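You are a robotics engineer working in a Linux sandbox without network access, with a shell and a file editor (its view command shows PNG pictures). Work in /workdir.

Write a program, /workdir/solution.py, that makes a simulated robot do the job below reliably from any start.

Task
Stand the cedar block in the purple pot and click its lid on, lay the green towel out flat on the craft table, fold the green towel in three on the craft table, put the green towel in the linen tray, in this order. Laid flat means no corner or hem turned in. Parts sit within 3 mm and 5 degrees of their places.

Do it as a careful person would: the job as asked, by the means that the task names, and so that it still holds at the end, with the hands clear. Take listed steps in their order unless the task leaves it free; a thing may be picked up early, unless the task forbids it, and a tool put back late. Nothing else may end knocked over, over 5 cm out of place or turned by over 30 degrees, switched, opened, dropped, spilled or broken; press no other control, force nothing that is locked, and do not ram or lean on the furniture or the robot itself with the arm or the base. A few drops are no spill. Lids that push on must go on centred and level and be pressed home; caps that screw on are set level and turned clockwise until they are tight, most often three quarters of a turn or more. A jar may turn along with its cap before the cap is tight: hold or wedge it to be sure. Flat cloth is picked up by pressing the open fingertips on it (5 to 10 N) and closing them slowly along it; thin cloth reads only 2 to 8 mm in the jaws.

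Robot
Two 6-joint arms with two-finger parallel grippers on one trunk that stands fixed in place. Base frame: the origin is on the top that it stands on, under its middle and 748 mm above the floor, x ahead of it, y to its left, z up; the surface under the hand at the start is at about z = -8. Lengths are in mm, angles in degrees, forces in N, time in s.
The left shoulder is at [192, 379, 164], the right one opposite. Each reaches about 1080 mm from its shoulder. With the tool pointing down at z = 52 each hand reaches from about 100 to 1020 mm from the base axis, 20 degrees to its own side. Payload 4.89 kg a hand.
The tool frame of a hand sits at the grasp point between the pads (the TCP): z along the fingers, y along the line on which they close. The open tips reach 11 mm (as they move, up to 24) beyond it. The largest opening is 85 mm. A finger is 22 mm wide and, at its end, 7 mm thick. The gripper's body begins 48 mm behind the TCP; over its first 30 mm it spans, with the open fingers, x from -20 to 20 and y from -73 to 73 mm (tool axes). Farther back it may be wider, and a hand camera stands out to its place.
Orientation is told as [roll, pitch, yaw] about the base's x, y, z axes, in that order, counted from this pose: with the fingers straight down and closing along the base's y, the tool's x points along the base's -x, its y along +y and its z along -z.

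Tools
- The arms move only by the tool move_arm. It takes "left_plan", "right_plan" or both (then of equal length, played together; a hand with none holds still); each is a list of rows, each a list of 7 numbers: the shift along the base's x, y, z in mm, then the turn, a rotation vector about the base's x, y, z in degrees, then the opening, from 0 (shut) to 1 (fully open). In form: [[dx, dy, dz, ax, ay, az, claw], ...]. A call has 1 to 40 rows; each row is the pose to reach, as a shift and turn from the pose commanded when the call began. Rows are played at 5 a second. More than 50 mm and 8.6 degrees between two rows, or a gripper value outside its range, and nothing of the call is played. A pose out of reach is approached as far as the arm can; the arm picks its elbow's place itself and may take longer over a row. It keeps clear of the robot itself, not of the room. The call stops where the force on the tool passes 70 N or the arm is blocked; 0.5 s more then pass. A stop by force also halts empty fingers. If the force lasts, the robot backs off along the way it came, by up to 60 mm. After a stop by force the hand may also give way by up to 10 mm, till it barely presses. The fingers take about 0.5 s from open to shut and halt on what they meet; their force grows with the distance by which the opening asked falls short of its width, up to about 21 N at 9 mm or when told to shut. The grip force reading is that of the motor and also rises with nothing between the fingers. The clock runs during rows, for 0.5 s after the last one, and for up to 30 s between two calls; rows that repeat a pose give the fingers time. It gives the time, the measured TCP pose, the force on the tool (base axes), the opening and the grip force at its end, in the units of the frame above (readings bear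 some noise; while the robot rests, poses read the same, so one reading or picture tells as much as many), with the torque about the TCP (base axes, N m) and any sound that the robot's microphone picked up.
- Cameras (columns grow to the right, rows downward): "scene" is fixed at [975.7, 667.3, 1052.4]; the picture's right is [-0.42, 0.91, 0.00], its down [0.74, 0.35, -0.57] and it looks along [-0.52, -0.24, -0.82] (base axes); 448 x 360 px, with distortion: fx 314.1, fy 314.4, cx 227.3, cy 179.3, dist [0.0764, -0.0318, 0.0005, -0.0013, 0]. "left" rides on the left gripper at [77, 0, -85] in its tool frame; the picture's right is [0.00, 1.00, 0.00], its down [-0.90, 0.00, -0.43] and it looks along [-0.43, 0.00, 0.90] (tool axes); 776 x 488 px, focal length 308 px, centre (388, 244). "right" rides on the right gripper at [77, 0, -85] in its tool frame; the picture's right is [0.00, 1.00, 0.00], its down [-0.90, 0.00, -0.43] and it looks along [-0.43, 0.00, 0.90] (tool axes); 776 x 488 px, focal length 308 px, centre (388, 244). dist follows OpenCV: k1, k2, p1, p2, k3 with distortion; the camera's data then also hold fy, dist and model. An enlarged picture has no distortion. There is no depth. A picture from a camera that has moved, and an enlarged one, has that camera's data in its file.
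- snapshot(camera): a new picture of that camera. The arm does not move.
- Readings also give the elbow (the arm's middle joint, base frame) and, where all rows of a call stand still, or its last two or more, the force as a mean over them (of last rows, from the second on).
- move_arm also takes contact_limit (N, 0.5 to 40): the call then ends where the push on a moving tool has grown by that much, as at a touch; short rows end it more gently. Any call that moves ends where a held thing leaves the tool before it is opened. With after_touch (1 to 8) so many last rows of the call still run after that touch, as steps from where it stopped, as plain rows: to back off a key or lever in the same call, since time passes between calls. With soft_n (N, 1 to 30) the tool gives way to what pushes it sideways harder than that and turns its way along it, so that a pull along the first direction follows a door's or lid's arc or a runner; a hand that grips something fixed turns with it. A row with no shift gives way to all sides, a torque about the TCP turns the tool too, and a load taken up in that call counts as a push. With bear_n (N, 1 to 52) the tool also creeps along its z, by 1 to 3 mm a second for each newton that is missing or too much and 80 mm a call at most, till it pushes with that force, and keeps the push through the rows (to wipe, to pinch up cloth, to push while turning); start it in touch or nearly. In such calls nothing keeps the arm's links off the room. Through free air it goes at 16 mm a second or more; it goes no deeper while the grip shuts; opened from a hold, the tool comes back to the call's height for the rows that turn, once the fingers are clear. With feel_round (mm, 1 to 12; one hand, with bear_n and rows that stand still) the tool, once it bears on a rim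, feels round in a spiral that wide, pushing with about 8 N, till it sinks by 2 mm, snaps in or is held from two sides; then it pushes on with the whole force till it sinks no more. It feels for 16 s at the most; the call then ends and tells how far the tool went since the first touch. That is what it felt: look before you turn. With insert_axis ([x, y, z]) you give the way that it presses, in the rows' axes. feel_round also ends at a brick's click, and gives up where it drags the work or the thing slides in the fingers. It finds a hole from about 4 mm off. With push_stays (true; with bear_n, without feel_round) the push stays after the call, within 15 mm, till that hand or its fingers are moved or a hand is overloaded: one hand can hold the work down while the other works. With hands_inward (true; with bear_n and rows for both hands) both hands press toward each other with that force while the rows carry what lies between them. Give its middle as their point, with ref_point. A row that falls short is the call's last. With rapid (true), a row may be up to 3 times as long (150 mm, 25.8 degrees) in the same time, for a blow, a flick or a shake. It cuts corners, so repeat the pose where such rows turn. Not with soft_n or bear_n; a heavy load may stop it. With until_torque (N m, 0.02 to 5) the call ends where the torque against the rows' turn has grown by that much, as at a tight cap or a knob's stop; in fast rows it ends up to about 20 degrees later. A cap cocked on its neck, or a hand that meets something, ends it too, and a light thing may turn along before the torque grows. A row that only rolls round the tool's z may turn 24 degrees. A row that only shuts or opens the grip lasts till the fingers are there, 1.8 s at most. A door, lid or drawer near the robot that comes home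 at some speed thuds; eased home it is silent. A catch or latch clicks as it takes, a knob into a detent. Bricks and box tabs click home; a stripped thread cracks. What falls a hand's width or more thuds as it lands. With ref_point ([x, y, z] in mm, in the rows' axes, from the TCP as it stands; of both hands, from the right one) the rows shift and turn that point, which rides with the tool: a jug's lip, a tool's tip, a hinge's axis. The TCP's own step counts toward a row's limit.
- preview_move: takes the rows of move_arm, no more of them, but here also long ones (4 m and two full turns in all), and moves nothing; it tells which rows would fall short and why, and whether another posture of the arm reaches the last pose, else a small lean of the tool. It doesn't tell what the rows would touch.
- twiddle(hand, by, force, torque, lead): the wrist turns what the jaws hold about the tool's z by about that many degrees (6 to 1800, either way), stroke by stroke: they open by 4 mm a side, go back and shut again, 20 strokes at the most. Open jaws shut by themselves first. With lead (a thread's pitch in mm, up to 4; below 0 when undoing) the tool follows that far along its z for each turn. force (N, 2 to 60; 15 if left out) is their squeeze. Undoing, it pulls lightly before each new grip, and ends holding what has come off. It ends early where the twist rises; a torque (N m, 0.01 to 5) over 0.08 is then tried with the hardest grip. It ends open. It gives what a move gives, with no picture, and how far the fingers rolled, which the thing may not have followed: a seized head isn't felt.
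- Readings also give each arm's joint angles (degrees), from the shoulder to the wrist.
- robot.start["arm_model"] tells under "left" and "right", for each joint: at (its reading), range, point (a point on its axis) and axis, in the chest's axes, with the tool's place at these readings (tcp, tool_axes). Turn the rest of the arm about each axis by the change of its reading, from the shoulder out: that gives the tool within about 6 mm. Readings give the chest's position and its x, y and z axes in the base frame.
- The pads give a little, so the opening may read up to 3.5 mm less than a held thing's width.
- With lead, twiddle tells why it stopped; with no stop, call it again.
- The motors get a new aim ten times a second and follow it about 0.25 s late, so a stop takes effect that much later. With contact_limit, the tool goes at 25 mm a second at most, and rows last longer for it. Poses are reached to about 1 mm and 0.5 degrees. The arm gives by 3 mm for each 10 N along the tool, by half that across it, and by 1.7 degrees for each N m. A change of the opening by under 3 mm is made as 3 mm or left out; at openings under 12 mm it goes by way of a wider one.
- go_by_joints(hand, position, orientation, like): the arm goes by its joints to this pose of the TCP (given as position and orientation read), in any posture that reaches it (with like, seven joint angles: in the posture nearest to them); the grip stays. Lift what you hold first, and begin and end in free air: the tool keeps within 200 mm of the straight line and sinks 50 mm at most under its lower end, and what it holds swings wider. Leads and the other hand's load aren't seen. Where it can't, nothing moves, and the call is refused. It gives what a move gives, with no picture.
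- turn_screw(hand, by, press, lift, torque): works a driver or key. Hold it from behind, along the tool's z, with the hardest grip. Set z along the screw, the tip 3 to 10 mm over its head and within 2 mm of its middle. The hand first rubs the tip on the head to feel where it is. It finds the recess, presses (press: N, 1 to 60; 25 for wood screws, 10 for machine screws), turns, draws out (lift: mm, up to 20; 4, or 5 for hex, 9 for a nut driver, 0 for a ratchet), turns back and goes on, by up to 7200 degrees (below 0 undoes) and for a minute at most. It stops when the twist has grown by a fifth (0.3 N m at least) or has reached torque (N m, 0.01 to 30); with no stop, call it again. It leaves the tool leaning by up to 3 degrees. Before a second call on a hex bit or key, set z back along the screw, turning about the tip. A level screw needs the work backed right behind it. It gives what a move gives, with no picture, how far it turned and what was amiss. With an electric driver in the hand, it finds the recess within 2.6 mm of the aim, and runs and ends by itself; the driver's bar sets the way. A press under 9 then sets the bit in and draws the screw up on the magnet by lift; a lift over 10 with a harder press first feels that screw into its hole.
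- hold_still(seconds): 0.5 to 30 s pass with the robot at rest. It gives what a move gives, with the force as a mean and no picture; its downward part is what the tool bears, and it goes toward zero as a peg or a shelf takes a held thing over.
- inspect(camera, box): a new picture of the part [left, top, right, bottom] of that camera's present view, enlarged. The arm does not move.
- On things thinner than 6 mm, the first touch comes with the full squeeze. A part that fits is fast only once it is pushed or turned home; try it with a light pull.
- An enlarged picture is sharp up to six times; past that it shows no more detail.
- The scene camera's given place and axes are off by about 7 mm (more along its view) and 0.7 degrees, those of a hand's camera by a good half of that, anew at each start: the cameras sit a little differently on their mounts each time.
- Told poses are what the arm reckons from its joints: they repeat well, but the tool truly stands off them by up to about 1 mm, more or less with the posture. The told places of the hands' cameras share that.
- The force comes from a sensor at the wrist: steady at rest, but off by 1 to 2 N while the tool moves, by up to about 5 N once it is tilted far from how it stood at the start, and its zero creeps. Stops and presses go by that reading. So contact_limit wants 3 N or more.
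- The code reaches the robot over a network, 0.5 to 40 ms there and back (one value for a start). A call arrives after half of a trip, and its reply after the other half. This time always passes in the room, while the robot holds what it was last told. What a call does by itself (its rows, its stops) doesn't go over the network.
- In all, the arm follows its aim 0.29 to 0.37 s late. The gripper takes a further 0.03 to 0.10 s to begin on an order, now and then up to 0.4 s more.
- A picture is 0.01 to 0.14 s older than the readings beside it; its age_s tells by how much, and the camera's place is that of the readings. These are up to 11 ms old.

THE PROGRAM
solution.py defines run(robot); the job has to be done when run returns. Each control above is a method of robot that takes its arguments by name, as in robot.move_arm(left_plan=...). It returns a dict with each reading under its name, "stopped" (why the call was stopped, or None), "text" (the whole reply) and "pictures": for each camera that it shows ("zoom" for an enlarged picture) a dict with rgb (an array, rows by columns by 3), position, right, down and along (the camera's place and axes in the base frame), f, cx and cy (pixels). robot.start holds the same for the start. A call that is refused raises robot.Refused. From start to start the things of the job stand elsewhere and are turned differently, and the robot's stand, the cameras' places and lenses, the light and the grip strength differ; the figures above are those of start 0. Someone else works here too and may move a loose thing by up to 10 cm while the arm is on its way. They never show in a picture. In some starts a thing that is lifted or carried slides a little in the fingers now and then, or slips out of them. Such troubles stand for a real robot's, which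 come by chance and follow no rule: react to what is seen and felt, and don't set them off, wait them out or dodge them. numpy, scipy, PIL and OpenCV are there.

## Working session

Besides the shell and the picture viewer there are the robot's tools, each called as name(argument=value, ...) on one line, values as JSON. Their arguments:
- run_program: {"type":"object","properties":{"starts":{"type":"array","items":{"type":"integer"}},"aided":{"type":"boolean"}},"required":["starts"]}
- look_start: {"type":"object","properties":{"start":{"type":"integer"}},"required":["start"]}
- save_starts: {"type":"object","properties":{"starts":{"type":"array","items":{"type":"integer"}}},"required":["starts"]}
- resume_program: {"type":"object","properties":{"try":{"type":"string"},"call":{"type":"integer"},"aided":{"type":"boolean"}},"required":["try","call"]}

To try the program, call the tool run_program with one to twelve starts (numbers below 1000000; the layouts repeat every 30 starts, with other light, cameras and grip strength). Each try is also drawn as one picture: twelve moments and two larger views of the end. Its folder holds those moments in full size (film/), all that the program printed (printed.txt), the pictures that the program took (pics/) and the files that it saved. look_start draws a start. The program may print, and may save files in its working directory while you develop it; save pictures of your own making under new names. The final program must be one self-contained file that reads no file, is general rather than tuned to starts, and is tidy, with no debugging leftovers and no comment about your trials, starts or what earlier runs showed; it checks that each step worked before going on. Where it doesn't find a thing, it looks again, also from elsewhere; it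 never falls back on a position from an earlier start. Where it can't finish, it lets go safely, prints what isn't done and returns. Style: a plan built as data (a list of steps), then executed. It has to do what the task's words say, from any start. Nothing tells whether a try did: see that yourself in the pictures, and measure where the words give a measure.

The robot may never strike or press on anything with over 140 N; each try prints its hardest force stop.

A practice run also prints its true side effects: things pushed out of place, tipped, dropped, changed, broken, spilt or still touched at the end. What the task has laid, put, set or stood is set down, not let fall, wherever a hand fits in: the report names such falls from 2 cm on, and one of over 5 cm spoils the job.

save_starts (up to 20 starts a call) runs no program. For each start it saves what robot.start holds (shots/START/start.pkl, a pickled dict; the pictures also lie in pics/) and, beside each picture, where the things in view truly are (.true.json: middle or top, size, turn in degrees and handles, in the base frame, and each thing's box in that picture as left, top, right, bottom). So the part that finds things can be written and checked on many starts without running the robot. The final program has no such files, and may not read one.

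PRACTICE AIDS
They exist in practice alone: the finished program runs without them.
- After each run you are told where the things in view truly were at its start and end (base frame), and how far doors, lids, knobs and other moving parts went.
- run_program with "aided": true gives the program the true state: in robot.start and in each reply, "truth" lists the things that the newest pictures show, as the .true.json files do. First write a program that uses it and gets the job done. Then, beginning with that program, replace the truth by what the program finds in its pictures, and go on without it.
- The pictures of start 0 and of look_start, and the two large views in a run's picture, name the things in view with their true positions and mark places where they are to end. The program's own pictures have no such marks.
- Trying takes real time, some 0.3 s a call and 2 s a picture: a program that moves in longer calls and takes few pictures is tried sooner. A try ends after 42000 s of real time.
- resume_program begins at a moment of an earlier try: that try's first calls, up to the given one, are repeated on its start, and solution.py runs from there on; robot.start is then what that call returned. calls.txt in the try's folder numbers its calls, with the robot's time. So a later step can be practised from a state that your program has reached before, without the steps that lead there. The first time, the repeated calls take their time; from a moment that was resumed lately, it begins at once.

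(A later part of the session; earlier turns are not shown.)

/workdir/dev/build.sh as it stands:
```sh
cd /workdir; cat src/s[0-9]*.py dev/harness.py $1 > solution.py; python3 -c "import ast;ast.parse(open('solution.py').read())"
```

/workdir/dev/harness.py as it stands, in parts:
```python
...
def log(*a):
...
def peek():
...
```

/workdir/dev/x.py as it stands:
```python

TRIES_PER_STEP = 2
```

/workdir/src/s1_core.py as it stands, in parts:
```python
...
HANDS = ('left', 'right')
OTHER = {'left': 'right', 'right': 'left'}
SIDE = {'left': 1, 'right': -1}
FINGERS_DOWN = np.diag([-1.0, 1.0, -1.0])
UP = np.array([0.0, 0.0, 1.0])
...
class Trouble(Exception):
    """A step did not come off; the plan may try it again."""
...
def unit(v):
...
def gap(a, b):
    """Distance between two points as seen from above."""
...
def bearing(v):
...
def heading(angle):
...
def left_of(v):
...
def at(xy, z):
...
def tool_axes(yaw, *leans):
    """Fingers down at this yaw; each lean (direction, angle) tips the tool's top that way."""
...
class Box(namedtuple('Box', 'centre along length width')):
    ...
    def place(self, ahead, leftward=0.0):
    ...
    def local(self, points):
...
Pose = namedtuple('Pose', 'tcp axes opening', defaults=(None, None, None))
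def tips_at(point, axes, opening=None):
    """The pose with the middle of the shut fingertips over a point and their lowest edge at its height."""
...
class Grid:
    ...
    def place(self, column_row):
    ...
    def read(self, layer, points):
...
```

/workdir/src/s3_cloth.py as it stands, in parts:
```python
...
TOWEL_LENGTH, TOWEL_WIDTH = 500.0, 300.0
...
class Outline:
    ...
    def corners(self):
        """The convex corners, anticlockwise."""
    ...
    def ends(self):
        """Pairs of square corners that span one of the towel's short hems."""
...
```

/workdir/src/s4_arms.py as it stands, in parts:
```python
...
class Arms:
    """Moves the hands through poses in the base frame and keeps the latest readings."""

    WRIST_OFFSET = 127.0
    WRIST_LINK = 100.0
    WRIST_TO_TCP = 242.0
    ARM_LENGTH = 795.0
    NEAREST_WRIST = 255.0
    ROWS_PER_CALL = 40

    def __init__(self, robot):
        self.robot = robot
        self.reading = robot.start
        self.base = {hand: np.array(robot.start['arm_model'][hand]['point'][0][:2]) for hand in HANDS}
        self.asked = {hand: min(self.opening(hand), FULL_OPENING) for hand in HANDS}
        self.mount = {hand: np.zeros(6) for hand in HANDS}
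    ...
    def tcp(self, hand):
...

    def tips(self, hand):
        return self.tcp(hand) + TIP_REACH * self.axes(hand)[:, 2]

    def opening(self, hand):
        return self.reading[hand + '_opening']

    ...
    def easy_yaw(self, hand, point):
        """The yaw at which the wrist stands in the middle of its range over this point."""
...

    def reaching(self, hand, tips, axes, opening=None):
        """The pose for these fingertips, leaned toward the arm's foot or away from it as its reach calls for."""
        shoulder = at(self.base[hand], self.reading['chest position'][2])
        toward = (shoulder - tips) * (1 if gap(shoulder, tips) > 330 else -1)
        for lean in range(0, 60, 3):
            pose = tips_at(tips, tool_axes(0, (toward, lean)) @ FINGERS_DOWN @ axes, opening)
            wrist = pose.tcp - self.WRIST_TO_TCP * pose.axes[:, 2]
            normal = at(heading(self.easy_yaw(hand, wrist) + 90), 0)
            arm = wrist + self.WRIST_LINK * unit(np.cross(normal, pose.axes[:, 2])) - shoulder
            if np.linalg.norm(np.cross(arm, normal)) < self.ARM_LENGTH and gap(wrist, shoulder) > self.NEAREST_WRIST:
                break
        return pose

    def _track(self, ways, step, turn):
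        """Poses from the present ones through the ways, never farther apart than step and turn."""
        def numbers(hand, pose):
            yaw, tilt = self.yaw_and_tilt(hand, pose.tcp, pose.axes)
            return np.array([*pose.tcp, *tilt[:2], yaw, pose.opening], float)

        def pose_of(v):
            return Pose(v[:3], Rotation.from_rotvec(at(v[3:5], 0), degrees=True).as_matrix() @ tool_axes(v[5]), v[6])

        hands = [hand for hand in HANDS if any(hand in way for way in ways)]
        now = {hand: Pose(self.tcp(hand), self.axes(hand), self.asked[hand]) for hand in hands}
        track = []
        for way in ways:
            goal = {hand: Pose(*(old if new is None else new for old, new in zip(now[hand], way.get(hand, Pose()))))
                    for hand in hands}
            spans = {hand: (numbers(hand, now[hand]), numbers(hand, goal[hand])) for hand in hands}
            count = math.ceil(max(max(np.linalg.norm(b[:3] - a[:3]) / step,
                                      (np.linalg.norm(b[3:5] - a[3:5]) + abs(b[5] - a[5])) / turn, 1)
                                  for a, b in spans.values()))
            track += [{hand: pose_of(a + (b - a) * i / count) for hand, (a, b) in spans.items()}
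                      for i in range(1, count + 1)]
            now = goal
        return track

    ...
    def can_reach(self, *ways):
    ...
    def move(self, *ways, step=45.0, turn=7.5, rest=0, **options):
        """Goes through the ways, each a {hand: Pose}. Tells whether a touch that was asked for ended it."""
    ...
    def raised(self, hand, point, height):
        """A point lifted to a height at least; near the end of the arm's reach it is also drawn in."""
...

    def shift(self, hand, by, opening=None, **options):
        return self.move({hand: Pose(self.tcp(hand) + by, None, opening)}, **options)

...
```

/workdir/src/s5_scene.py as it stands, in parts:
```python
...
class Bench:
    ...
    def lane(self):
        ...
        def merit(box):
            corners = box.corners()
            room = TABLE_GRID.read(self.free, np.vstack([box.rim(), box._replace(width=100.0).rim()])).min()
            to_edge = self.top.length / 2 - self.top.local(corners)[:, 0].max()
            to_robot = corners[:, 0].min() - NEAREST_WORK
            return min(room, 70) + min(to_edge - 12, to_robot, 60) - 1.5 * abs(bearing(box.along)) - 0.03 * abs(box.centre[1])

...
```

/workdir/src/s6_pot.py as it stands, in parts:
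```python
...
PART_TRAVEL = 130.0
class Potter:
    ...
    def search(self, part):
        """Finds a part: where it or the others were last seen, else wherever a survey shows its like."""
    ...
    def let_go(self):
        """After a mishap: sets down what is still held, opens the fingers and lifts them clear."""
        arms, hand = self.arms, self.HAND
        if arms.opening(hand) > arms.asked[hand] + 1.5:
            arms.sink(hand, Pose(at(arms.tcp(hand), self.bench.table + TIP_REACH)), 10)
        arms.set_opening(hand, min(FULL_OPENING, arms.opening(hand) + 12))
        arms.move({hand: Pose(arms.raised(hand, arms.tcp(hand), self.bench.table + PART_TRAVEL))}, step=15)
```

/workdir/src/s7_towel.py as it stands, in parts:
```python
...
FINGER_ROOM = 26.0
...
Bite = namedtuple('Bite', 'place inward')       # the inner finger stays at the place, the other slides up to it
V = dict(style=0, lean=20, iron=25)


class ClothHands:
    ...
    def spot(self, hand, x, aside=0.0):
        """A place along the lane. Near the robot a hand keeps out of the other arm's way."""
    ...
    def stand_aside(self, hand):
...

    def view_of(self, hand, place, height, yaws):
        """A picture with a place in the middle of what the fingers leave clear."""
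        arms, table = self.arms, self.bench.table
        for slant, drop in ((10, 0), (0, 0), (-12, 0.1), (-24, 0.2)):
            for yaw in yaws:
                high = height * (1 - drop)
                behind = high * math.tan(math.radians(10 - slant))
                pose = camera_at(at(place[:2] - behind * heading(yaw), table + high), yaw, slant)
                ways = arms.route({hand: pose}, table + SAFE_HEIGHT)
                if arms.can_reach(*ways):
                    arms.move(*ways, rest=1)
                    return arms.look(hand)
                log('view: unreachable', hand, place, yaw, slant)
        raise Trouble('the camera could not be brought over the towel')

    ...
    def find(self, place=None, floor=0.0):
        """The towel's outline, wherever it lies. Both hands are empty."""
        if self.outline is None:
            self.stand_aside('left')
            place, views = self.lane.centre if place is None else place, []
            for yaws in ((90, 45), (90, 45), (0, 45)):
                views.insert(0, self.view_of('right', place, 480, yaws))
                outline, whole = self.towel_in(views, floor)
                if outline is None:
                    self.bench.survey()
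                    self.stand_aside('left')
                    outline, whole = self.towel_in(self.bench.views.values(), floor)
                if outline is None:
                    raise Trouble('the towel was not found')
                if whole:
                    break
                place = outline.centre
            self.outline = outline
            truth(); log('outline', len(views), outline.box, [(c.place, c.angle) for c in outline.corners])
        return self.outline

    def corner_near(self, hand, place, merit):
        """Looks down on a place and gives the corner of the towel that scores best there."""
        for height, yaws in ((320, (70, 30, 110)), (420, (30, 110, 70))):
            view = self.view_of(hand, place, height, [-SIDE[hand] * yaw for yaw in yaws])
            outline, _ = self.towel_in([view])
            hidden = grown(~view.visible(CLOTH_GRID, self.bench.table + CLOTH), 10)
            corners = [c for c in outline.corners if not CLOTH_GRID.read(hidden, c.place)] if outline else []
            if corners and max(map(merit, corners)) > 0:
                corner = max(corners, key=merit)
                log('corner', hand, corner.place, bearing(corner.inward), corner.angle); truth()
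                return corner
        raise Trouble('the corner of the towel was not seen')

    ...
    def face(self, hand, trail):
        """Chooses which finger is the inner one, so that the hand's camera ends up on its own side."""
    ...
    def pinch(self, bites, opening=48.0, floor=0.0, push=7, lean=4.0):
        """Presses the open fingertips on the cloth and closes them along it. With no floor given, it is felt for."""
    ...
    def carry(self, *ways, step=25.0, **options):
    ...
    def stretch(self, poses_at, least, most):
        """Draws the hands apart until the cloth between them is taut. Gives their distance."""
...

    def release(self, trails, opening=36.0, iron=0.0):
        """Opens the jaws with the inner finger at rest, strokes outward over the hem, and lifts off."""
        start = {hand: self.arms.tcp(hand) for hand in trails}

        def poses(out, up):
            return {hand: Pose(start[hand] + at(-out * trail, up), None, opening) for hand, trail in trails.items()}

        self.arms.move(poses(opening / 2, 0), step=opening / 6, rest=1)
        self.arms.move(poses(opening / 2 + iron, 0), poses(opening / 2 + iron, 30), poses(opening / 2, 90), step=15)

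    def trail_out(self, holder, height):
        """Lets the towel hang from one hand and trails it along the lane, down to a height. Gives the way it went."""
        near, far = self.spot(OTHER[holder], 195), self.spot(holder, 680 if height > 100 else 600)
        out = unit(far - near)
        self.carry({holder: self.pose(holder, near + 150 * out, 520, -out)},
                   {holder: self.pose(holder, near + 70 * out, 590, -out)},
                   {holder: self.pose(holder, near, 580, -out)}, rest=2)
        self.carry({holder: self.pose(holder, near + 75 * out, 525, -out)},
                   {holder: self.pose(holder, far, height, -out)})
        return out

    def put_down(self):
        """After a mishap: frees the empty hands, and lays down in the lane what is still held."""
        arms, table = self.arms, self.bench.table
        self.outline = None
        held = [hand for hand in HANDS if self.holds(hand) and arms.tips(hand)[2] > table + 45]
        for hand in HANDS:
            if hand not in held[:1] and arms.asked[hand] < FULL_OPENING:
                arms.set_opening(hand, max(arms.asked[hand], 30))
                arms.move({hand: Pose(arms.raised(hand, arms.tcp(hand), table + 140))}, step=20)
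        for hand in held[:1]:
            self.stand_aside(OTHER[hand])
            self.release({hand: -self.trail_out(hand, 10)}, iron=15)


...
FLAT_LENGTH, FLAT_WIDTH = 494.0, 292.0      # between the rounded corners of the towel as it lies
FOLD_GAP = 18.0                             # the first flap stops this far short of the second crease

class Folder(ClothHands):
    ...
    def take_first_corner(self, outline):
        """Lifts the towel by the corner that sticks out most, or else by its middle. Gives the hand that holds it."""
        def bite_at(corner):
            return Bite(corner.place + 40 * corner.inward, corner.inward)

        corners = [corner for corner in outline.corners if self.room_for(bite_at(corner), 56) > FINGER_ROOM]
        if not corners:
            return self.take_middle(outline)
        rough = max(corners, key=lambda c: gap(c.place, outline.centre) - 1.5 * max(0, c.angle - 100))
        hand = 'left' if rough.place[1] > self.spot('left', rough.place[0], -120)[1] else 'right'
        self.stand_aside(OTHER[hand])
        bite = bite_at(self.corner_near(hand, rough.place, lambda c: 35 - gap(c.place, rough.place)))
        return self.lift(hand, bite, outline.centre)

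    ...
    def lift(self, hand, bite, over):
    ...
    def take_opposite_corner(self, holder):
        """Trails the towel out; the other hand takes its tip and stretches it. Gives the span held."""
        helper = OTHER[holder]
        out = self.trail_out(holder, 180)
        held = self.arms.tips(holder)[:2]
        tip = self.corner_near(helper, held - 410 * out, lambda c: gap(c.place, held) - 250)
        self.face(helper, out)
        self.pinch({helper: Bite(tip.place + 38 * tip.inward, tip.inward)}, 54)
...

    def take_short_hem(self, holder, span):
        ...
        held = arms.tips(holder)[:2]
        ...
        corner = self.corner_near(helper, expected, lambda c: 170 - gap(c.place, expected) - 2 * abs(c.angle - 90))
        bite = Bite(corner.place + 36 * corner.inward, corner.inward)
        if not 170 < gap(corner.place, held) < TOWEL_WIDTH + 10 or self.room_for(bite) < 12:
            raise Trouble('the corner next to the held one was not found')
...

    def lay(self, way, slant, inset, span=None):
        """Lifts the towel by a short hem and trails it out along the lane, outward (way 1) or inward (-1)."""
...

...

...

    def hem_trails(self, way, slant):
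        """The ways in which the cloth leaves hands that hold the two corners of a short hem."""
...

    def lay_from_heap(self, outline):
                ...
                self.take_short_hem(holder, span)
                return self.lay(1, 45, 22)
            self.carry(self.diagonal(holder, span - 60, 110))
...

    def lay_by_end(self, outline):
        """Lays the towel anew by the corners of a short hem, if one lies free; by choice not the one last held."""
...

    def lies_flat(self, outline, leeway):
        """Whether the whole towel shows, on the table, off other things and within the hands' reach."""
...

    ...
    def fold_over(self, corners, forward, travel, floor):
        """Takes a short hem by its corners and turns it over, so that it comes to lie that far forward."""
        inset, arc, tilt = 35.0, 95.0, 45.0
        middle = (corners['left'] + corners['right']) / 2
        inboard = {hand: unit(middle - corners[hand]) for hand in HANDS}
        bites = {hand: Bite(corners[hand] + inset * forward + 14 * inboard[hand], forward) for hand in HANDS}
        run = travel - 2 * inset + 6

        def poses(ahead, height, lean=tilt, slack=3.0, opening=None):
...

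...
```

```bash
cd /workdir && cat > dev/ed.py <<'E'
def sub(f,a,b):
    f='/workdir/'+f; s=open(f).read(); assert s.count(a)==1,(f,s.count(a),a); open(f,'w').write(s.replace(a,b,1))
def between(f,a,b,new):
    f='/workdir/'+f; s=open(f).read(); i=s.index(a); j=s.index(b,i+1); open(f,'w').write(s[:i]+new+s[j:])
E
python3 - <<'E'
exec(open('dev/ed.py').read())
f='src/s4_arms.py'
between(f,'    def tips(self','    def opening','''    def tips(self, hand):
        return self.tcp(hand) - tips_at(np.zeros(3), self.axes(hand)).tcp

''')
between(f,'    def reaching(','    def _track','''    def reaching(self, hand, tips, axes, opening=None):
        """The pose for these fingertips, leaned toward the arm's foot or away from it as its reach calls for."""
        shoulder = at(self.base[hand], self.reading['chest position'][2])

        def wrist_of(pose):
            return pose.tcp - self.WRIST_TO_TCP * pose.axes[:, 2]

        def too_near(pose):
            wrist = wrist_of(pose)
            return gap(wrist, shoulder) < np.interp(wrist[2], *self.NEAREST_WRIST)

        def too_far(pose):
            wrist = wrist_of(pose)
            normal = at(heading(self.easy_yaw(hand, wrist) + 90), 0)
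            arm = wrist + self.WRIST_LINK * unit(np.cross(normal, pose.axes[:, 2])) - shoulder
            return np.linalg.norm(np.cross(arm, normal)) > self.ARM_LENGTH

        pose = tips_at(tips, axes, opening)
        sideways = axes[:, 0] * np.sign(axes[:2, 0] @ (wrist_of(pose) - shoulder)[:2])    # keeps both fingertips level
        amiss, toward = (too_near, sideways) if too_near(pose) else (too_far, shoulder - tips)
        for lean in range(2, 60, 2):
            if amiss(pose):
                pose = tips_at(tips, tool_axes(0, (toward, lean)) @ FINGERS_DOWN @ axes, opening)
        return pose

''')
sub(f,"NEAREST_WRIST = 255.0","NEAREST_WRIST = ((240, 400), (272, 230))      # heights of the wrist, and its least distance from the arm's foot")
sub(f,'    def shift(self','''    def back_off(self, hand, height):
        """Lifts a hand clear, by a slanting way if the robot itself bars the straight one."""
        for aside in ((0, 0), (60, 0), (40, -60 * SIDE[hand]), (0, 60 * SIDE[hand])):
            way = {hand: Pose(self.raised(hand, self.tcp(hand), height) + at(aside, 0))}
            if self.can_reach(way):
                return self.move(way, step=20)
        raise Trouble('the hand could not be lifted clear')

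    def shift(self''')
sub('src/s6_pot.py',"arms.move({hand: Pose(arms.raised(hand, arms.tcp(hand), self.bench.table + PART_TRAVEL))}, step=15)","arms.back_off(hand, self.bench.table + PART_TRAVEL)")
f='src/s5_scene.py'
sub(f,'''            return min(room, 70) + min(to_edge - 12, to_robot, 60) - 1.5 * abs(bearing(box.along)) - 0.03 * abs(box.centre[1])''','''            to_arms = min(gap(corner, foot) for corner in corners for foot in self.arms.base.values())
            return (min(room, 70) + min(to_edge - 12, to_robot, 60) + 0.4 * min(to_arms, 250)
                    - 1.5 * abs(bearing(box.along)) - 0.03 * abs(box.centre[1]))''')
f='src/s7_towel.py'
sub(f,"arms.move({hand: Pose(arms.raised(hand, arms.tcp(hand), table + 140))}, step=20)","arms.back_off(hand, table + 140)")
sub(f,'''    def view_of(self, hand, place, height, yaws):''','''    def view_of(self, hand, place, height, yaws, slants=(10, 0, -12, -24)):''')
sub(f,'''        for slant, drop in ((10, 0), (0, 0), (-12, 0.1), (-24, 0.2)):
            for yaw in yaws:
                high = height * (1 - drop)
                behind = high * math.tan(math.radians(10 - slant))
''','''        for slant in slants:
            high, behind = height * heading(10 - slant)
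            for yaw in yaws:
''')
sub(f,"self.view_of('right', place, 480, yaws)","self.view_of('right', place, 510, yaws)")
sub(f,"[-SIDE[hand] * yaw for yaw in yaws])","[-SIDE[hand] * yaw for yaw in yaws], (-2, -14, -26))")
between(f,'    def release(','    def put_down','''    def release(self, trails, opening=36.0, iron=0.0):
        """Opens the jaws with the inner finger at rest, strokes outward over the hem, and lifts off."""
        arms = self.arms
        start = {hand: (arms.tips(hand), arms.axes(hand)) for hand in trails}

        def poses(out, up):
            return {hand: arms.reaching(hand, tips + at(-out * trails[hand], up), axes, opening)
                    for hand, (tips, axes) in start.items()}

        arms.move(poses(opening / 2, 0), step=opening / 6, rest=1)
        arms.move(poses(opening / 2 + iron, 0), poses(opening / 2 + iron, 30), poses(opening / 2, 90), step=15)

    def trail_out(self, holder, high, low, past_edge):
        """Lets the towel hang from one hand and trails it along the lane to the table's edge. Gives the way it went."""
        edge = self.bench.top.place(self.bench.top.length / 2)[0]
        near, far = self.spot(OTHER[holder], 175), self.spot(holder, min(edge + past_edge, 750))
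        out = unit(far - near)

        def pose(place, height):
            return {holder: self.pose(holder, place, height, -out)}

        self.carry(pose(near + 170 * out, high - 60), pose(near + 80 * out, high + 10), pose(near, high), rest=2)
        self.carry(pose(near + 170 * out, high - 70), pose(far, low))
        return out

''')
sub(f,"self.release({hand: -self.trail_out(hand, 10)}, iron=15)","self.release({hand: -self.trail_out(hand, 530, 10, -70)}, iron=15)")
between(f,'        out = self.trail_out(holder, 180)','        self.face(helper, out)','''        for high, low in ((570, 260), (420, 70)):
            out = self.trail_out(holder, high, low, 25)
            held = self.arms.tips(holder)[:2]
            tip = self.corner_near(helper, held - 320 * out, lambda c: (held - c.place) @ out - 215)
            if tip:
                break
            self.stand_aside(helper)
        else:
            raise Trouble("the towel's tip was not seen")
''')
sub(f,'''                return corner
        raise Trouble('the corner of the towel was not seen')''','''                return corner
        return None''')
sub(f,'gives the corner of the towel that scores best there."""','gives the corner of the towel that scores best there, if any scores above zero."""')
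sub(f,'''        bite = bite_at(self.corner_near(hand, rough.place, lambda c: 35 - gap(c.place, rough.place)))
        return self.lift(hand, bite, outline.centre)''','''        corner = self.corner_near(hand, rough.place, lambda c: 35 - gap(c.place, rough.place))
        if corner is None:
            raise Trouble('the corner is not where it was')
        return self.lift(hand, bite_at(corner), outline.centre)''')
sub(f,'''        bite = Bite(corner.place + 36 * corner.inward, corner.inward)
        if not 170''','''        bite = corner and Bite(corner.place + 36 * corner.inward, corner.inward)
        if not corner or not 170''')
between(f,'    def lay(self','    def hem_trails','''    def lay(self, way, slant, insets, span=None):
        """Lifts the towel, held so far in from a short hem, and trails it along the lane, outward (way 1) or inward."""
        arms, lane = self.arms, self.lane
        trails = self.hem_trails(way, slant)
        hang, end = TOWEL_LENGTH, TOWEL_LENGTH / 2
        lean = 20 if way > 0 else 5

        def hem(ahead, height, tilt=0.0, width=None, laid=0):
            return {hand: self.pose(hand, lane.place(way * (ahead - laid * inset), SIDE[hand] * (width or span) / 2),
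                                    height - (1 - laid) * inset, trails[hand], tilt, drag=way * lane.along)
                    for hand, inset in insets.items()}

        self.last_way = way
        here = way * lane.local((arms.tips('left') + arms.tips('right')) / 2)[0]
        self.carry({hand: Pose(arms.tcp(hand) + 60 * UP) for hand in HANDS})
        self.carry(hem(here - 120, 330, width=span or 215), hem(-120, hang + 45, width=span or 215))
        span = span or self.stretch(lambda width: hem(-120, hang + 45, width=width), 235, TOWEL_WIDTH) - 6
        start = -end - 15
        self.carry(hem(start, hang + 15, lean / 2), step=15, rest=4)
        log('hanging', arms.tips('left'), arms.tips('right')); peek()
        self.carry(hem(start + 55, hang - 22, lean / 2), hem(end - 100, 78, lean, laid=1), hem(end, 7, lean, laid=1), step=20)
        self.release(trails, iron=25)

''')
sub(f,"return self.lay(1, 45, 22)","return self.lay(1, 45, {holder: 34, OTHER[holder]: 24})")
between(f,'    def lay_by_end','    def lies_flat','''    def hem_bites(self, corners, inward):
        """Bites just inside both corners of a short hem."""
        return {hand: Bite(corners[hand] + HEM_INSET * inward + 14 * unit(corners[OTHER[hand]] - corners[hand]), inward)
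                for hand in HANDS}

    def lay_by_end(self, outline):
        """Lays the towel anew by the corners of a short hem, if one lies free; by choice not the one last held."""
        choices = {}
        for first, second in outline.ends():
            inward = left_of(unit(second.place - first.place))
            way = 1 if inward @ self.lane.along < 0 else -1
            bites = self.hem_bites(dict(zip(HANDS[::-way], (first.place, second.place))), inward)
            if min(map(self.room_for, bites.values())) > FINGER_ROOM and abs(inward @ self.lane.along) > 0.7:
                choices[way] = bites
        if not choices:
            return False
        way = min(choices, key=lambda way: way == self.last_way)
        for hand in HANDS:
            self.face(hand, -way * self.lane.along)
        self.pinch(choices[way])
        self.lay(way, 0, dict.fromkeys(HANDS, HEM_INSET), gap(self.arms.tips('left'), self.arms.tips('right')) + 2)
        return True

''')
sub(f,'''        inset, arc, tilt = 35.0, 95.0, 45.0
        middle = (corners['left'] + corners['right']) / 2
        inboard = {hand: unit(middle - corners[hand]) for hand in HANDS}
        bites = {hand: Bite(corners[hand] + inset * forward + 14 * inboard[hand], forward) for hand in HANDS}
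        run = travel - 2 * inset + 6
''','''        arc, tilt = 95.0, 45.0
        inboard = {hand: unit(corners[OTHER[hand]] - corners[hand]) for hand in HANDS}
        bites = self.hem_bites(corners, forward)
        run = travel - 2 * HEM_INSET
''')
sub(f,"FOLD_GAP = 18.0 ","HEM_INSET = 35.0\nFOLD_GAP = 18.0 ")
sub(f,"V = dict(style=0, lean=20, iron=25)\n","")
E
sh dev/build.sh dev/x.py; cat > dev/sum.sh <<'E'
# one block per start: steps' key numbers
for d in runs/$1_*; do echo "== ${d##*start} $(grep -m1 ' lane' $d/log.txt | sed -E 's/.*lane \(//; s/, 500.*//; s/ +/ /g')"; python3 - $d <<'P'
import re,sys
out=[];T=None
for l in open(sys.argv[1]+'/log.txt'):
    n=l.split()[0]
    if ' T ((' in l: T=l.split()[-2]
    elif ' outline ' in l: out.append(f'[{T}]')
    elif ' flaw ' in l:
        v=[float(x) for x in re.findall(r'-?\d+\.\d*',l.split('flaw')[1])]
        m=max(abs(x) for x in v[:7])
        if m<100: out.append(f'f{m:.0f}')
    elif ' pinch ' in l: out.append('p'+'/'.join(re.findall(r'\((-?\d+\.\d)',l)))
    elif ' stretch ' in l: out.append('s%.0f'%float(l.split()[-1]))
    elif 'STEP' in l and re.search('fold|tray|flat',l): out.append('|'+{'out':'LAY','far':'F1','near':'F2','linen':'STOW'}[re.search('out|far|near|linen',l).group()])
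    elif 'TROUBLE' in l: out.append(f'\n   !{n} '+l.split('TROUBLE')[1].strip()[:90]+'\n  ')
    elif 'REACH' in l: out.append(f'\n   R{n} '+re.sub(r'hand out of reach.*?can:','',l.split('REACH')[1].strip())[:110])
    elif 'HEARD' in l and 'snap' not in l: out.append('H:'+l.split('HEARD')[1].strip())
    elif 'putting back' in l: out.append('putback')
print('  ',' '.join(out))
P
done
E
```

```text
(no output)
```

run_program(starts=[130,151,158,137,155,153,154,156], aided=true)

```text
start 130: the program ran to its end; ended at 77 s after 75 calls; force stops 0; side effects: none; picture: runs/020_start130/film.png
truly, at the start (base frame, mm): moth guard pot middle [288.0, 413.0, 13.0], turned -108.0 degrees; cedar block middle [290.0, 510.0, 15.0], turned -132.0 degrees; vented lid middle [261.0, 332.0, 12.0], turned -108.0 degrees; green towel middle [356.0, 133.0, 17.0], its own corners [[288.0, 101.0, -3.0], [323.0, 28.0, -3.0], [442.0, 1.0, 15.0], [495.0, 283.0, 7.0]], 34% lying open; craft table top [351.0, 90.0, -6.0], turned -91.0 degrees; linen top [339.0, -274.0, 0.0], turned -95.0 degrees; linen tray middle [339.0, -274.0, 12.0], turned -95.0 degrees
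truly, at the end (base frame, mm): moth guard pot middle [287.0, 412.0, 13.0], turned -109.0 degrees; cedar block middle [292.0, 405.0, 19.0], turned -53.0 degrees; vented lid middle [261.0, 332.0, 12.0], turned -108.0 degrees; green towel middle [356.0, 133.0, 17.0], its own corners [[288.0, 101.0, -3.0], [323.0, 28.0, -3.0], [442.0, 1.0, 15.0], [495.0, 283.0, 7.0]], 34% lying open; craft table top [351.0, 90.0, -6.0], turned -91.0 degrees; linen top [339.0, -274.0, 0.0], turned -95.0 degrees; little grey board middle [288.0, 413.0, 0.0], turned -108.0 degrees; small yellow t-shirt middle [647.0, 524.0, 26.0], its own corners (two of the hem, then the upper outer ends) [[568.0, 521.0, -4.0], [641.0, 527.0, -4.0], [695.0, 424.0, -5.0], [594.0, 602.0, -5.0]], the middle of its top edge [731.0, 499.0, -1.0], 21% lying open
stand the cedar block in the pot: what was held slipped from the fingers
stand the cedar block in the pot: the fingers met something beside the cedar block
Not done: stand the cedar block in the pot; click the lid on; find room for the towel; lay the towel out flat; fold its far third over; fold its near third over; put it in the linen tray

start 151: the program ran to its end; ended at 374 s after 201 calls; force stops 0; side effects: none; picture: runs/020_start151/film.png
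truly, at the start (base frame, mm): moth guard pot middle [267.0, 193.0, 18.0], turned -84.0 degrees; cedar block middle [280.0, 297.0, 20.0], turned 67.0 degrees; vented lid middle [275.0, 108.0, 17.0], turned -84.0 degrees; green towel middle [366.0, -86.0, 25.0], its own corners [[299.0, -121.0, 2.0], [334.0, -194.0, 2.0], [333.0, -149.0, 73.0], [502.0, 46.0, 29.0]], 22% lying open; linen top [356.0, -490.0, 5.0], turned -102.0 degrees; small yellow t-shirt middle [630.0, 291.0, 31.0], its own corners (two of the hem, then the upper outer ends) [[551.0, 289.0, 0.0], [623.0, 295.0, 0.0], [676.0, 191.0, 0.0], [578.0, 370.0, 0.0]], the middle of its top edge [713.0, 266.0, 4.0], 21% lying open; linen tray middle [356.0, -490.0, 17.0], turned -102.0 degrees; little grey board middle [267.0, 193.0, 5.0], turned -84.0 degrees; bead organiser red lid middle [834.0, 303.0, 45.0], turned to -0.0 degrees (shut 0.0, open 110.0); white sock roll middle [677.0, 195.0, -107.0], turned 155.0 degrees; pink sock roll middle [674.0, 110.0, -107.0], turned 108.0 degrees
truly, at the end (base frame, mm): moth guard pot middle [266.0, 193.0, 18.0], turned -84.0 degrees; vented lid middle [266.0, 193.0, 36.0], turned -84.0 degrees; green towel middle [376.0, -126.0, 4.0], its own corners [[182.0, 26.0, 2.0], [183.0, -270.0, 3.0], [359.0, -272.0, 12.0], [365.0, 19.0, 8.0]], 70% lying open; craft table top [328.0, -139.0, -1.0], turned -92.0 degrees; linen top [356.0, -490.0, 5.0], turned -102.0 degrees; little grey board middle [267.0, 193.0, 5.0], turned -84.0 degrees; linen tray middle [356.0, -490.0, 17.0], turned -102.0 degrees; sock organiser middle [543.0, -146.0, -112.0], turned -92.0 degrees; beige project tray middle [543.0, -146.0, -128.0], turned -92.0 degrees; blue sock roll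 middle [671.0, 25.0, -107.0], turned 61.0 degrees; small yellow t-shirt middle [630.0, 291.0, 31.0], its own corners (two of the hem, then the upper outer ends) [[551.0, 289.0, 0.0], [623.0, 295.0, 0.0], [676.0, 191.0, 0.0], [578.0, 370.0, 0.0]], the middle of its top edge [713.0, 266.0, 4.0], 21% lying open; pink sock roll middle [674.0, 110.0, -107.0], turned 108.0 degrees; white sock roll middle [677.0, 195.0, -107.0], turned 155.0 degrees
truly, parts that move: bead organiser red lid turns from 0 (shut) to 110 (open) degrees: -0 at the start, -0 to -0 on the way, -0 at the end; bead organiser orange lid turns from 0 (shut) to 110 (open) degrees: -0 at the start, -0 to -0 on the way, -0 at the end; bead organiser yellow lid turns from 0 (shut) to 110 (open) degrees: -0 at the start, -0 to -0 on the way, -0 at the end
fold its far third over: a pose was out of reach
fold its far third over: a pose was out of reach
Not done: lay the towel out flat; fold its far third over; fold its near third over; put it in the linen tray

start 158: the program ran to its end; ended at 437 s after 219 calls; force stops 0; side effects: none; picture: runs/020_start158/film.png
truly, at the start (base frame, mm): moth guard pot middle [301.0, 300.0, 13.0], turned 160.0 degrees; cedar block middle [331.0, 378.0, 15.0], turned -101.0 degrees; vented lid middle [300.0, 216.0, 12.0], turned -101.0 degrees; green towel middle [379.0, 53.0, 16.0], its own corners [[302.0, 38.0, -3.0], [323.0, -43.0, -3.0], [424.0, -93.0, 23.0], [554.0, 159.0, 9.0]], 34% lying open; craft table top [330.0, -20.0, -6.0], turned -96.0 degrees; linen top [335.0, -395.0, 0.0], turned -86.0 degrees; small yellow t-shirt middle [664.0, 385.0, 26.0], its own corners (two of the hem, then the upper outer ends) [[585.0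, 389.0, -5.0], [657.0, 389.0, -5.0], [702.0, 282.0, -5.0], [618.0, 467.0, -5.0]], the middle of its top edge [745.0, 353.0, -1.0], 21% lying open; bead organiser red lid middle [868.0, 382.0, 40.0], turned to -0.0 degrees (shut 0.0, open 110.0); bead organiser orange lid middle [907.0, 377.0, 40.0], turned to -0.0 degrees (shut 0.0, open 110.0); bead organiser yellow lid middle [947.0, 373.0, 40.0], turned to -0.0 degrees (shut 0.0, open 110.0); white sock roll middle [703.0, 286.0, -112.0], turned 151.0 degrees; bead organiser middle [966.0, 373.0, 26.0], turned -6.0 degrees; bead organiser green lid middle [986.0, 369.0, 40.0], turned to -0.0 degrees (shut 0.0, open 110.0); pink sock roll middle [694.0, 201.0, -112.0], turned 104.0 degrees; linen tray middle [335.0, -395.0, 12.0], turned -86.0 degrees; bead organiser blue lid middle [1025.0, 364.0, 40.0], turned to -0.0 degrees (shut 0.0, open 110.0)
truly, at the end (base frame, mm): moth guard pot middle [302.0, 301.0, 13.0], turned 160.0 degrees; vented lid middle [302.0, 301.0, 31.0], turned -101.0 degrees; green towel middle [331.0, -389.0, 12.0], its own corners [[213.0, -293.0, 3.0], [488.0, -328.0, 3.0], [468.0, -457.0, 12.0], [182.0, -439.0, 10.0]], 33% lying open; craft table top [330.0, -20.0, -6.0], turned -96.0 degrees; linen top [335.0, -395.0, 0.0], turned -86.0 degrees; linen tray middle [335.0, -395.0, 12.0], turned -86.0 degrees; small yellow t-shirt middle [664.0, 385.0, 26.0], its own corners (two of the hem, then the upper outer ends) [[585.0, 389.0, -5.0], [657.0, 389.0, -5.0], [702.0, 282.0, -5.0], [618.0, 467.0, -5.0]], the middle of its top edge [745.0, 353.0, -1.0], 21% lying open; little grey board middle [316.0, 300.0, 0.0], turned -101.0 degrees
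truly, parts that move: bead organiser red lid turns from 0 (shut) to 110 (open) degrees: -0 at the start, -0 to -0 on the way, -0 at the end; bead organiser orange lid turns from 0 (shut) to 110 (open) degrees: -0 at the start, -0 to -0 on the way, -0 at the end; bead organiser yellow lid turns from 0 (shut) to 110 (open) degrees: -0 at the start, -0 to -0 on the way, -0 at the end; bead organiser green lid turns from 0 (shut) to 110 (open) degrees: -0 at the start, -0 to -0 on the way, -0 at the end; bead organiser blue lid turns from 0 (shut) to 110 (open) degrees: -0 at the start, -0 to -0 on the way, -0 at the end
put it in the linen tray: the towel does not lie neatly in the tray
lay the towel out flat: a pose was out of reach
while letting go: what was held slipped from the fingers
lay the towel out flat: a pose was out of reach
Not done: lay the towel out flat; fold its far third over; fold its near third over; put it in the linen tray

start 137: the program ran to its end; ended at 828 s after 388 calls; force stops 0; side effects: none; picture: runs/020_start137/film.png
truly, at the start (base frame, mm): moth guard pot middle [277.0, 421.0, 13.0], turned -100.0 degrees; cedar block middle [291.0, 500.0, 15.0], turned -100.0 degrees; vented lid middle [249.0, 338.0, 12.0], turned 37.0 degrees; green towel middle [353.0, 148.0, 18.0], its own corners [[281.0, 125.0, -3.0], [306.0, 47.0, -3.0], [335.0, 64.0, 28.0], [515.0, 271.0, 14.0]], 28% lying open; craft table top [337.0, 100.0, -6.0], turned -93.0 degrees; linen top [346.0, -267.0, 0.0], turned -85.0 degrees; linen tray middle [346.0, -267.0, 12.0], turned -85.0 degrees; beige project tray middle [551.0, 89.0, -133.0], turned -93.0 degrees
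truly, at the end (base frame, mm): moth guard pot middle [278.0, 422.0, 13.0], turned -100.0 degrees; vented lid middle [278.0, 422.0, 31.0], turned 37.0 degrees; green towel middle [344.0, -253.0, 14.0], its own corners [[208.0, -171.0, 36.0], [482.0, -193.0, 5.0], [493.0, -315.0, 9.0], [207.0, -301.0, 9.0]], 31% lying open; craft table top [337.0, 100.0, -6.0], turned -93.0 degrees; linen top [346.0, -267.0, 0.0], turned -85.0 degrees; linen tray middle [346.0, -267.0, 12.0], turned -85.0 degrees; small yellow t-shirt middle [647.0, 524.0, 26.0], its own corners (two of the hem, then the upper outer ends) [[568.0, 524.0, -4.0], [640.0, 528.0, -4.0], [691.0, 423.0, -5.0], [596.0, 604.0, -5.0]], the middle of its top edge [729.0, 497.0, -1.0], 21% lying open; little grey board middle [277.0, 421.0, 0.0], turned -100.0 degrees
truly, parts that move: bead organiser red lid turns from 0 (shut) to 110 (open) degrees: -0 at the start, -0 to -0 on the way, -0 at the end; bead organiser orange lid turns from 0 (shut) to 110 (open) degrees: -0 at the start, -0 to -0 on the way, -0 at the end; bead organiser yellow lid turns from 0 (shut) to 110 (open) degrees: -0 at the start, -0 to -0 on the way, -0 at the end; bead organiser green lid turns from 0 (shut) to 110 (open) degrees: -0 at the start, -0 to -0 on the way, -0 at the end
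put it in the linen tray: the towel does not lie neatly in the tray
lay the towel out flat: the towel's diagonal was not found
put it in the linen tray: the towel does not lie neatly in the tray
Not done: lay the towel out flat; fold its far third over; fold its near third over; put it in the linen tray

start 155: the program ran to its end; ended at 544 s after 251 calls; force stops 0; side effects: wj linen tipped; wj linen was pushed out of place; wj linen is still touched; wj linen was dropped, not set down; picture: runs/020_start155/film.png
truly, at the start (base frame, mm): moth guard pot middle [288.0, 255.0, 10.0], turned -67.0 degrees; cedar block middle [257.0, 329.0, 12.0], turned -67.0 degrees; vented lid middle [308.0, 179.0, 9.0], turned 29.0 degrees; green towel middle [319.0, -38.0, 14.0], its own corners [[251.0, -70.0, -6.0], [289.0, -143.0, -6.0], [410.0, -160.0, 7.0], [443.0, 124.0, 7.0]], 33% lying open; craft table top [348.0, -76.0, -9.0], turned -91.0 degrees; linen top [402.0, -418.0, -3.0], turned -91.0 degrees; small yellow t-shirt middle [640.0, 360.0, 23.0], its own corners (two of the hem, then the upper outer ends) [[561.0, 357.0, -8.0], [633.0, 364.0, -8.0], [688.0, 261.0, -8.0], [586.0, 438.0, -8.0]], the middle of its top edge [723.0, 337.0, -4.0], 21% lying open; bead organiser red lid middle [843.0, 377.0, 37.0], turned to -0.0 degrees (shut 0.0, open 110.0); bead organiser orange lid middle [883.0, 377.0, 37.0], turned to -0.0 degrees (shut 0.0, open 110.0); linen tray middle [402.0, -418.0, 9.0], turned -91.0 degrees; bead organiser yellow lid middle [923.0, 376.0, 37.0], turned to -0.0 degrees (shut 0.0, open 110.0); long divider middle [560.0, -369.0, -124.0], turned -1.0 degrees; white sock roll middle [689.0, 265.0, -115.0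], turned 156.0 degrees; bead organiser middle [942.0, 378.0, 23.0], turned -1.0 degrees; bead organiser green lid middle [962.0, 376.0, 37.0], turned to -0.0 degrees (shut 0.0, open 110.0); long divider middle [559.0, -411.0, -124.0], turned -1.0 degrees
truly, at the end (base frame, mm): moth guard pot middle [303.0, 277.0, 10.0], turned -80.0 degrees; vented lid middle [303.0, 277.0, 28.0], turned 16.0 degrees; green towel middle [360.0, -9.0, 13.0], its own corners [[509.0, 58.0, -6.0], [575.0, -37.0, 9.0], [297.0, 52.0, -2.0], [245.0, -8.0, 33.0]], 28% lying open; craft table top [348.0, -76.0, -9.0], turned -91.0 degrees; linen top [152.0, -27.0, 108.0], turned 47.0 degrees; linen tray middle [146.0, -35.0, 102.0], turned 47.0 degrees
truly, parts that move: bead organiser red lid turns from 0 (shut) to 110 (open) degrees: -0 at the start, -0 to -0 on the way, -0 at the end; bead organiser orange lid turns from 0 (shut) to 110 (open) degrees: -0 at the start, -0 to -0 on the way, -0 at the end; bead organiser yellow lid turns from 0 (shut) to 110 (open) degrees: -0 at the start, -0 to -0 on the way, -0 at the end; bead organiser green lid turns from 0 (shut) to 110 (open) degrees: -0 at the start, -0 to -0 on the way, -0 at the end
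put it in the linen tray: the towel does not lie neatly in the tray
lay the towel out flat: what was held slipped from the fingers
while letting go: what was held slipped from the fingers
while letting go: what was held slipped from the fingers
while letting go: what was held slipped from the fingers
lay the towel out flat: what was held slipped from the fingers
while letting go: the towel slipped from the fingers
Not done: lay the towel out flat; fold its far third over; fold its near third over; put it in the linen tray

start 153: the program ran to its end; ended at 626 s after 292 calls; force stops 0; side effects: none; picture: runs/020_start153/film.png
truly, at the start (base frame, mm): moth guard pot middle [267.0, 307.0, 16.0], turned -88.0 degrees; cedar block middle [237.0, 392.0, 18.0], turned -21.0 degrees; vented lid middle [270.0, 222.0, 14.0], turned -88.0 degrees; green towel middle [369.0, 46.0, 19.0], its own corners [[309.0, 3.0, 0.0], [364.0, -64.0, 0.0], [389.0, -29.0, 22.0], [481.0, 213.0, 12.0]], 30% lying open; linen top [469.0, -348.0, 3.0], turned -86.0 degrees; small yellow t-shirt middle [582.0, 450.0, 28.0], its own corners (two of the hem, then the upper outer ends) [[503.0, 441.0, -2.0], [575.0, 453.0, -2.0], [636.0, 353.0, -2.0], [523.0, 524.0, -2.0]], the middle of its top edge [666.0, 431.0, 2.0], 21% lying open; bead organiser red lid middle [783.0, 478.0, 42.0], turned to -0.0 degrees (shut 0.0, open 110.0); linen tray middle [469.0, -348.0, 14.0], turned -86.0 degrees; bead organiser orange lid middle [823.0, 480.0, 42.0], turned to -0.0 degrees (shut 0.0, open 110.0); white sock roll middle [636.0, 358.0, -109.0], turned 160.0 degrees; little grey board middle [267.0, 307.0, 2.0], turned -88.0 degrees; pink sock roll middle [640.0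, 273.0, -109.0], turned 113.0 degrees; bead organiser yellow lid middle [863.0, 482.0, 42.0], turned to -0.0 degrees (shut 0.0, open 110.0); blue sock roll middle [644.0, 188.0, -109.0], turned 66.0 degrees; bead organiser middle [882.0, 485.0, 29.0], turned 3.0 degrees; bead organiser green lid middle [902.0, 484.0, 42.0], turned to -0.0 degrees (shut 0.0, open 110.0)
truly, at the end (base frame, mm): moth guard pot middle [268.0, 307.0, 16.0], turned -88.0 degrees; vented lid middle [268.0, 307.0, 33.0], turned -92.0 degrees; green towel middle [466.0, -354.0, 12.0], its own corners [[324.0, -436.0, 16.0], [616.0, -402.0, 15.0], [613.0, -276.0, 19.0], [321.0, -292.0, 28.0]], 35% lying open; craft table top [315.0, -3.0, -3.0], turned -87.0 degrees; linen top [469.0, -348.0, 3.0], turned -86.0 degrees; small yellow t-shirt middle [582.0, 450.0, 28.0], its own corners (two of the hem, then the upper outer ends) [[503.0, 441.0, -2.0], [575.0, 453.0, -2.0], [636.0, 353.0, -2.0], [523.0, 524.0, -2.0]], the middle of its top edge [666.0, 431.0, 2.0], 21% lying open; linen tray middle [469.0, -348.0, 14.0], turned -86.0 degrees; little grey board middle [267.0, 307.0, 2.0], turned -88.0 degrees
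truly, parts that move: bead organiser red lid turns from 0 (shut) to 110 (open) degrees: -0 at the start, -0 to -0 on the way, -0 at the end; bead organiser orange lid turns from 0 (shut) to 110 (open) degrees: -0 at the start, -0 to -0 on the way, -0 at the end; bead organiser yellow lid turns from 0 (shut) to 110 (open) degrees: -0 at the start, -0 to -0 on the way, -0 at the end; bead organiser green lid turns from 0 (shut) to 110 (open) degrees: -0 at the start, -0 to -0 on the way, -0 at the end
stand the cedar block in the pot: the cedar block was missed
All steps are done.

start 154: the program ran to its end; ended at 318 s after 161 calls; force stops 0; side effects: none; picture: runs/020_start154/film.png
truly, at the start (base frame, mm): moth guard pot middle [292.0, 305.0, 10.0], turned -88.0 degrees; cedar block middle [278.0, 396.0, 12.0], turned 145.0 degrees; vented lid middle [295.0, 220.0, 8.0], turned -88.0 degrees; green towel middle [324.0, 55.0, 14.0], its own corners [[259.0, 22.0, -6.0], [302.0, -50.0, -6.0], [333.0, -32.0, 10.0], [453.0, 215.0, 5.0]], 30% lying open; craft table top [337.0, -12.0, -9.0], turned -91.0 degrees; linen top [364.0, -371.0, -3.0], turned -73.0 degrees; small yellow t-shirt middle [631.0, 423.0, 22.0], its own corners (two of the hem, then the upper outer ends) [[552.0, 420.0, -8.0], [625.0, 427.0, -8.0], [679.0, 324.0, -8.0], [578.0, 501.0, -8.0]], the middle of its top edge [715.0, 399.0, -4.0], 21% lying open; bead organiser red lid middle [835.0, 439.0, 36.0], turned to -0.0 degrees (shut 0.0, open 110.0); bead organiser orange lid middle [874.0, 438.0, 36.0], turned to -0.0 degrees (shut 0.0, open 110.0); bead organiser yellow lid middle [914.0, 438.0, 36.0], turned to -0.0 degrees (shut 0.0, open 110.0);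 bead organiser middle [934.0, 439.0, 23.0], turned -1.0 degrees; bead organiser green lid middle [954.0, 437.0, 36.0], turned to -0.0 degrees (shut 0.0, open 110.0)
truly, at the end (base frame, mm): moth guard pot middle [292.0, 306.0, 10.0], turned -88.0 degrees; vented lid middle [292.0, 306.0, 27.0], turned -89.0 degrees; green towel middle [360.0, -368.0, 6.0], its own corners [[206.0, -321.0, 24.0], [496.0, -274.0, 12.0], [513.0, -395.0, 6.0], [224.0, -463.0, 6.0]], 35% lying open; craft table top [337.0, -12.0, -9.0], turned -91.0 degrees; linen top [364.0, -371.0, -3.0], turned -73.0 degrees; small yellow t-shirt middle [631.0, 423.0, 22.0], its own corners (two of the hem, then the upper outer ends) [[552.0, 420.0, -8.0], [625.0, 427.0, -8.0], [679.0, 324.0, -8.0], [578.0, 501.0, -8.0]], the middle of its top edge [715.0, 399.0, -4.0], 21% lying open; linen tray middle [364.0, -371.0, 8.0], turned -73.0 degrees
truly, parts that move: bead organiser red lid turns from 0 (shut) to 110 (open) degrees: -0 at the start, -0 to -0 on the way, -0 at the end; bead organiser orange lid turns from 0 (shut) to 110 (open) degrees: -0 at the start, -0 to -0 on the way, -0 at the end; bead organiser yellow lid turns from 0 (shut) to 110 (open) degrees: -0 at the start, -0 to -0 on the way, -0 at the end; bead organiser green lid turns from 0 (shut) to 110 (open) degrees: -0 at the start, -0 to -0 on the way, -0 at the end
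All steps are done.

start 156: the program ran to its end; ended at 339 s after 213 calls; force stops 0; side effects: none; picture: runs/020_start156/film.png
truly, at the start (base frame, mm): moth guard pot middle [238.0, 321.0, 16.0], turned -79.0 degrees; cedar block middle [194.0, 405.0, 18.0], turned 12.0 degrees; vented lid middle [254.0, 238.0, 14.0], turned -79.0 degrees; green towel middle [351.0, 89.0, 19.0], its own corners [[285.0, 50.0, 0.0], [331.0, -19.0, 0.0], [451.0, -25.0, 24.0], [466.0, 258.0, 12.0]], 34% lying open; linen top [422.0, -323.0, 3.0], turned -80.0 degrees; linen tray middle [422.0, -323.0, 14.0], turned -80.0 degrees; sock organiser middle [535.0, 29.0, -114.0], turned -86.0 degrees; beige project tray middle [535.0, 29.0, -130.0], turned -86.0 degrees
truly, at the end (base frame, mm): moth guard pot middle [238.0, 322.0, 16.0], turned -79.0 degrees; vented lid middle [238.0, 322.0, 33.0], turned -79.0 degrees; green towel middle [422.0, -335.0, 14.0], its own corners [[267.0, -291.0, 39.0], [542.0, -227.0, 11.0], [540.0, -321.0, 11.0], [302.0, -426.0, 12.0]], 34% lying open; craft table top [321.0, 15.0, -3.0], turned -86.0 degrees; linen top [422.0, -323.0, 3.0], turned -80.0 degrees; small yellow t-shirt middle [579.0, 472.0, 28.0], its own corners (two of the hem, then the upper outer ends) [[500.0, 462.0, -2.0], [572.0, 475.0, -2.0], [635.0, 377.0, -2.0], [519.0, 545.0, -2.0]], the middle of its top edge [664.0, 455.0, 2.0], 21% lying open; linen tray middle [422.0, -323.0, 14.0], turned -80.0 degrees
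truly, parts that move: bead organiser red lid turns from 0 (shut) to 110 (open) degrees: -0 at the start, -0 to -0 on the way, -0 at the end; bead organiser orange lid turns from 0 (shut) to 110 (open) degrees: -0 at the start, -0 to -0 on the way, -0 at the end; bead organiser yellow lid turns from 0 (shut) to 110 (open) degrees: -0 at the start, -0 to -0 on the way, -0 at the end
stand the cedar block in the pot: what was held slipped from the fingers
All steps are done.
```

```bash
cd /workdir; sh dev/sum.sh 020; python3 dev/tv.py 'runs/020_*' 0.3 2
```

```text
== 130 
   
   !#58 stand the cedar block in the pot what was held slipped from the fingers
   
   !#71 stand the cedar block in the pot the fingers met something beside the cedar block
  
== 137 [426. 90.], [1. 0.]
   |LAY [0.28] p4.4 p4.4 s569 p4.0 s264 [0.96] f23 p7.6/15.2 [0.93] f41 p4.4/4.8 [1.00] f6 |F1 p5.2/4.4 [0.70] f10 |F2 p4.8/4.8 [0.35] f14 |STOW p7.6 [0.33] f31 
   !#217 put it in the linen tray the towel does not lie neatly in the tray
   |LAY [0.33] p6.8 p6.8 s300 s303 p7.6 s291 s295 p4.4 s431 s453 s462 
   !#297 lay the towel out flat the towel's diagonal was not found
   |LAY [0.47] p6.4 p4.4 s572 p4.4 s258 [1.00] f7 |F1 p5.2/4.8 [0.69] f7 |F2 p4.8/4.8 [0.35] f15 |STOW p8.0 [0.31] f47 
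   !#387 put it in the linen tray the towel does not lie neatly in the tray
  
== 151 [ 426. -120.], [1. 0.]
   |LAY [0.22] p6.5 p4.8 s553 p4.0 s254 [1.00] f9 p4.0/4.0 [1.00] f11 |F1 p4.3/4.3 
   R#163 right  row 2 (row 2: the arm would meet the robot's body; short by 12.0 mm and 1.0 degrees) 
   !#163 fold its far third over a pose was out of reach
   |LAY [0.69] p4.3/4.3 [1.00] f6 |F1 p4.8/4.3 
   R#194 right  row 2 (row 2: the arm would meet the robot's body; short by 7.0 mm and 0.0 degrees) 
   !#194 fold its far third over a pose was out of reach
  
== 153 [418. -10.], [1. 0.]
   putback 
   !#56 stand the cedar block in the pot the cedar block was missed
   |LAY [0.30] p5.0 p5.0 s571 p4.3 s266 [0.95] f36 p5.0/11.9 [0.96] f38 p5.0/10.9 [0.95] f30 p5.0/9.9 [0.95] f30 p4.3 p4.3 s551 p4.0 s218 s221 [0.93] f58 p5.0/4.3 [1.00] f8 |F1 p4.3/4.0 [0.68] f12 |F2 p4.3/4.3 [0.36] f12 |STOW p7.3 [0.35] f15
== 154 [426. 0.], [1. 0.]
   |LAY [0.30] p2.7 p5.6 s570 p4.4 s259 [0.99] f7 |F1 p4.4/4.4 [0.67] f11 |F2 p5.6/6.0 [0.35] f16 |STOW p7.1 [0.35] f16
== 155 [434. -80.], [1. 0.]
   |LAY [0.33] p6.7 p5.6 s572 p4.0 s268 [0.97] f34 p6.7/8.3 [0.98] f30 p6.7/4.0 [1.00] f6 |F1 p5.1/6.7 [0.70] f8 |F2 p4.5/4.5 [0.35] f14 |STOW p8.0 [0.34] f21 
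   !#188 put it in the linen tray the towel does not lie neatly in the tray
   |LAY [0.34] p13.6 
   !#210 lay the towel out flat what was held slipped from the fingers
   
   !#213 in recover what was held slipped from the fingers
   
   !#215 in recover what was held slipped from the fingers
   
   !#217 in recover what was held slipped from the fingers
   |LAY H:thud, thud [0.29] p4.0 p8.8 s498 s498 
   !#246 lay the towel out flat what was held slipped from the fingers
   
   !#248 in recover the towel slipped from the fingers
  
== 156 [426. 20.], [1. 0.1]
   
   !#57 stand the cedar block in the pot what was held slipped from the fingers
   |LAY [0.34] p3.5 p4.4 s572 p3.3 s265 [1.00] f10 |F1 p4.8/5.3 [0.69] f7 |F2 p4.4/4.4 [0.35] f13 |STOW p16.1 [0.34] f21
== 158 [418. -40.], [1. 0.]
   |LAY [0.34] p4.4 p4.4 s572 p3.5 s264 [0.96] f21 p12.3/7.9 [0.93] f36 p4.4/4.0 [1.00] f6 |F1 p3.5/4.0 [0.69] f11 |F2 p4.4/6.4 [0.35] f16 |STOW p7.3 [0.33] f42 
   !#188 put it in the linen tray the towel does not lie neatly in the tray
   |LAY [0.33] 
   R#199 right  row 2 (row 2: the arm would meet the robot's body; short by 7.0 mm and 0.0 degrees) 
   !#199 lay the towel out flat a pose was out of reach
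   
   !#203 in recover what was held slipped from the fingers
   |LAY [0.33] 
   R#215 right  row 12 (row 12: the arm would meet the robot's body; short by 4.0 mm and 0.0 degrees) 
   !#215 lay the towel out flat a pose was out of reach
  
55
```

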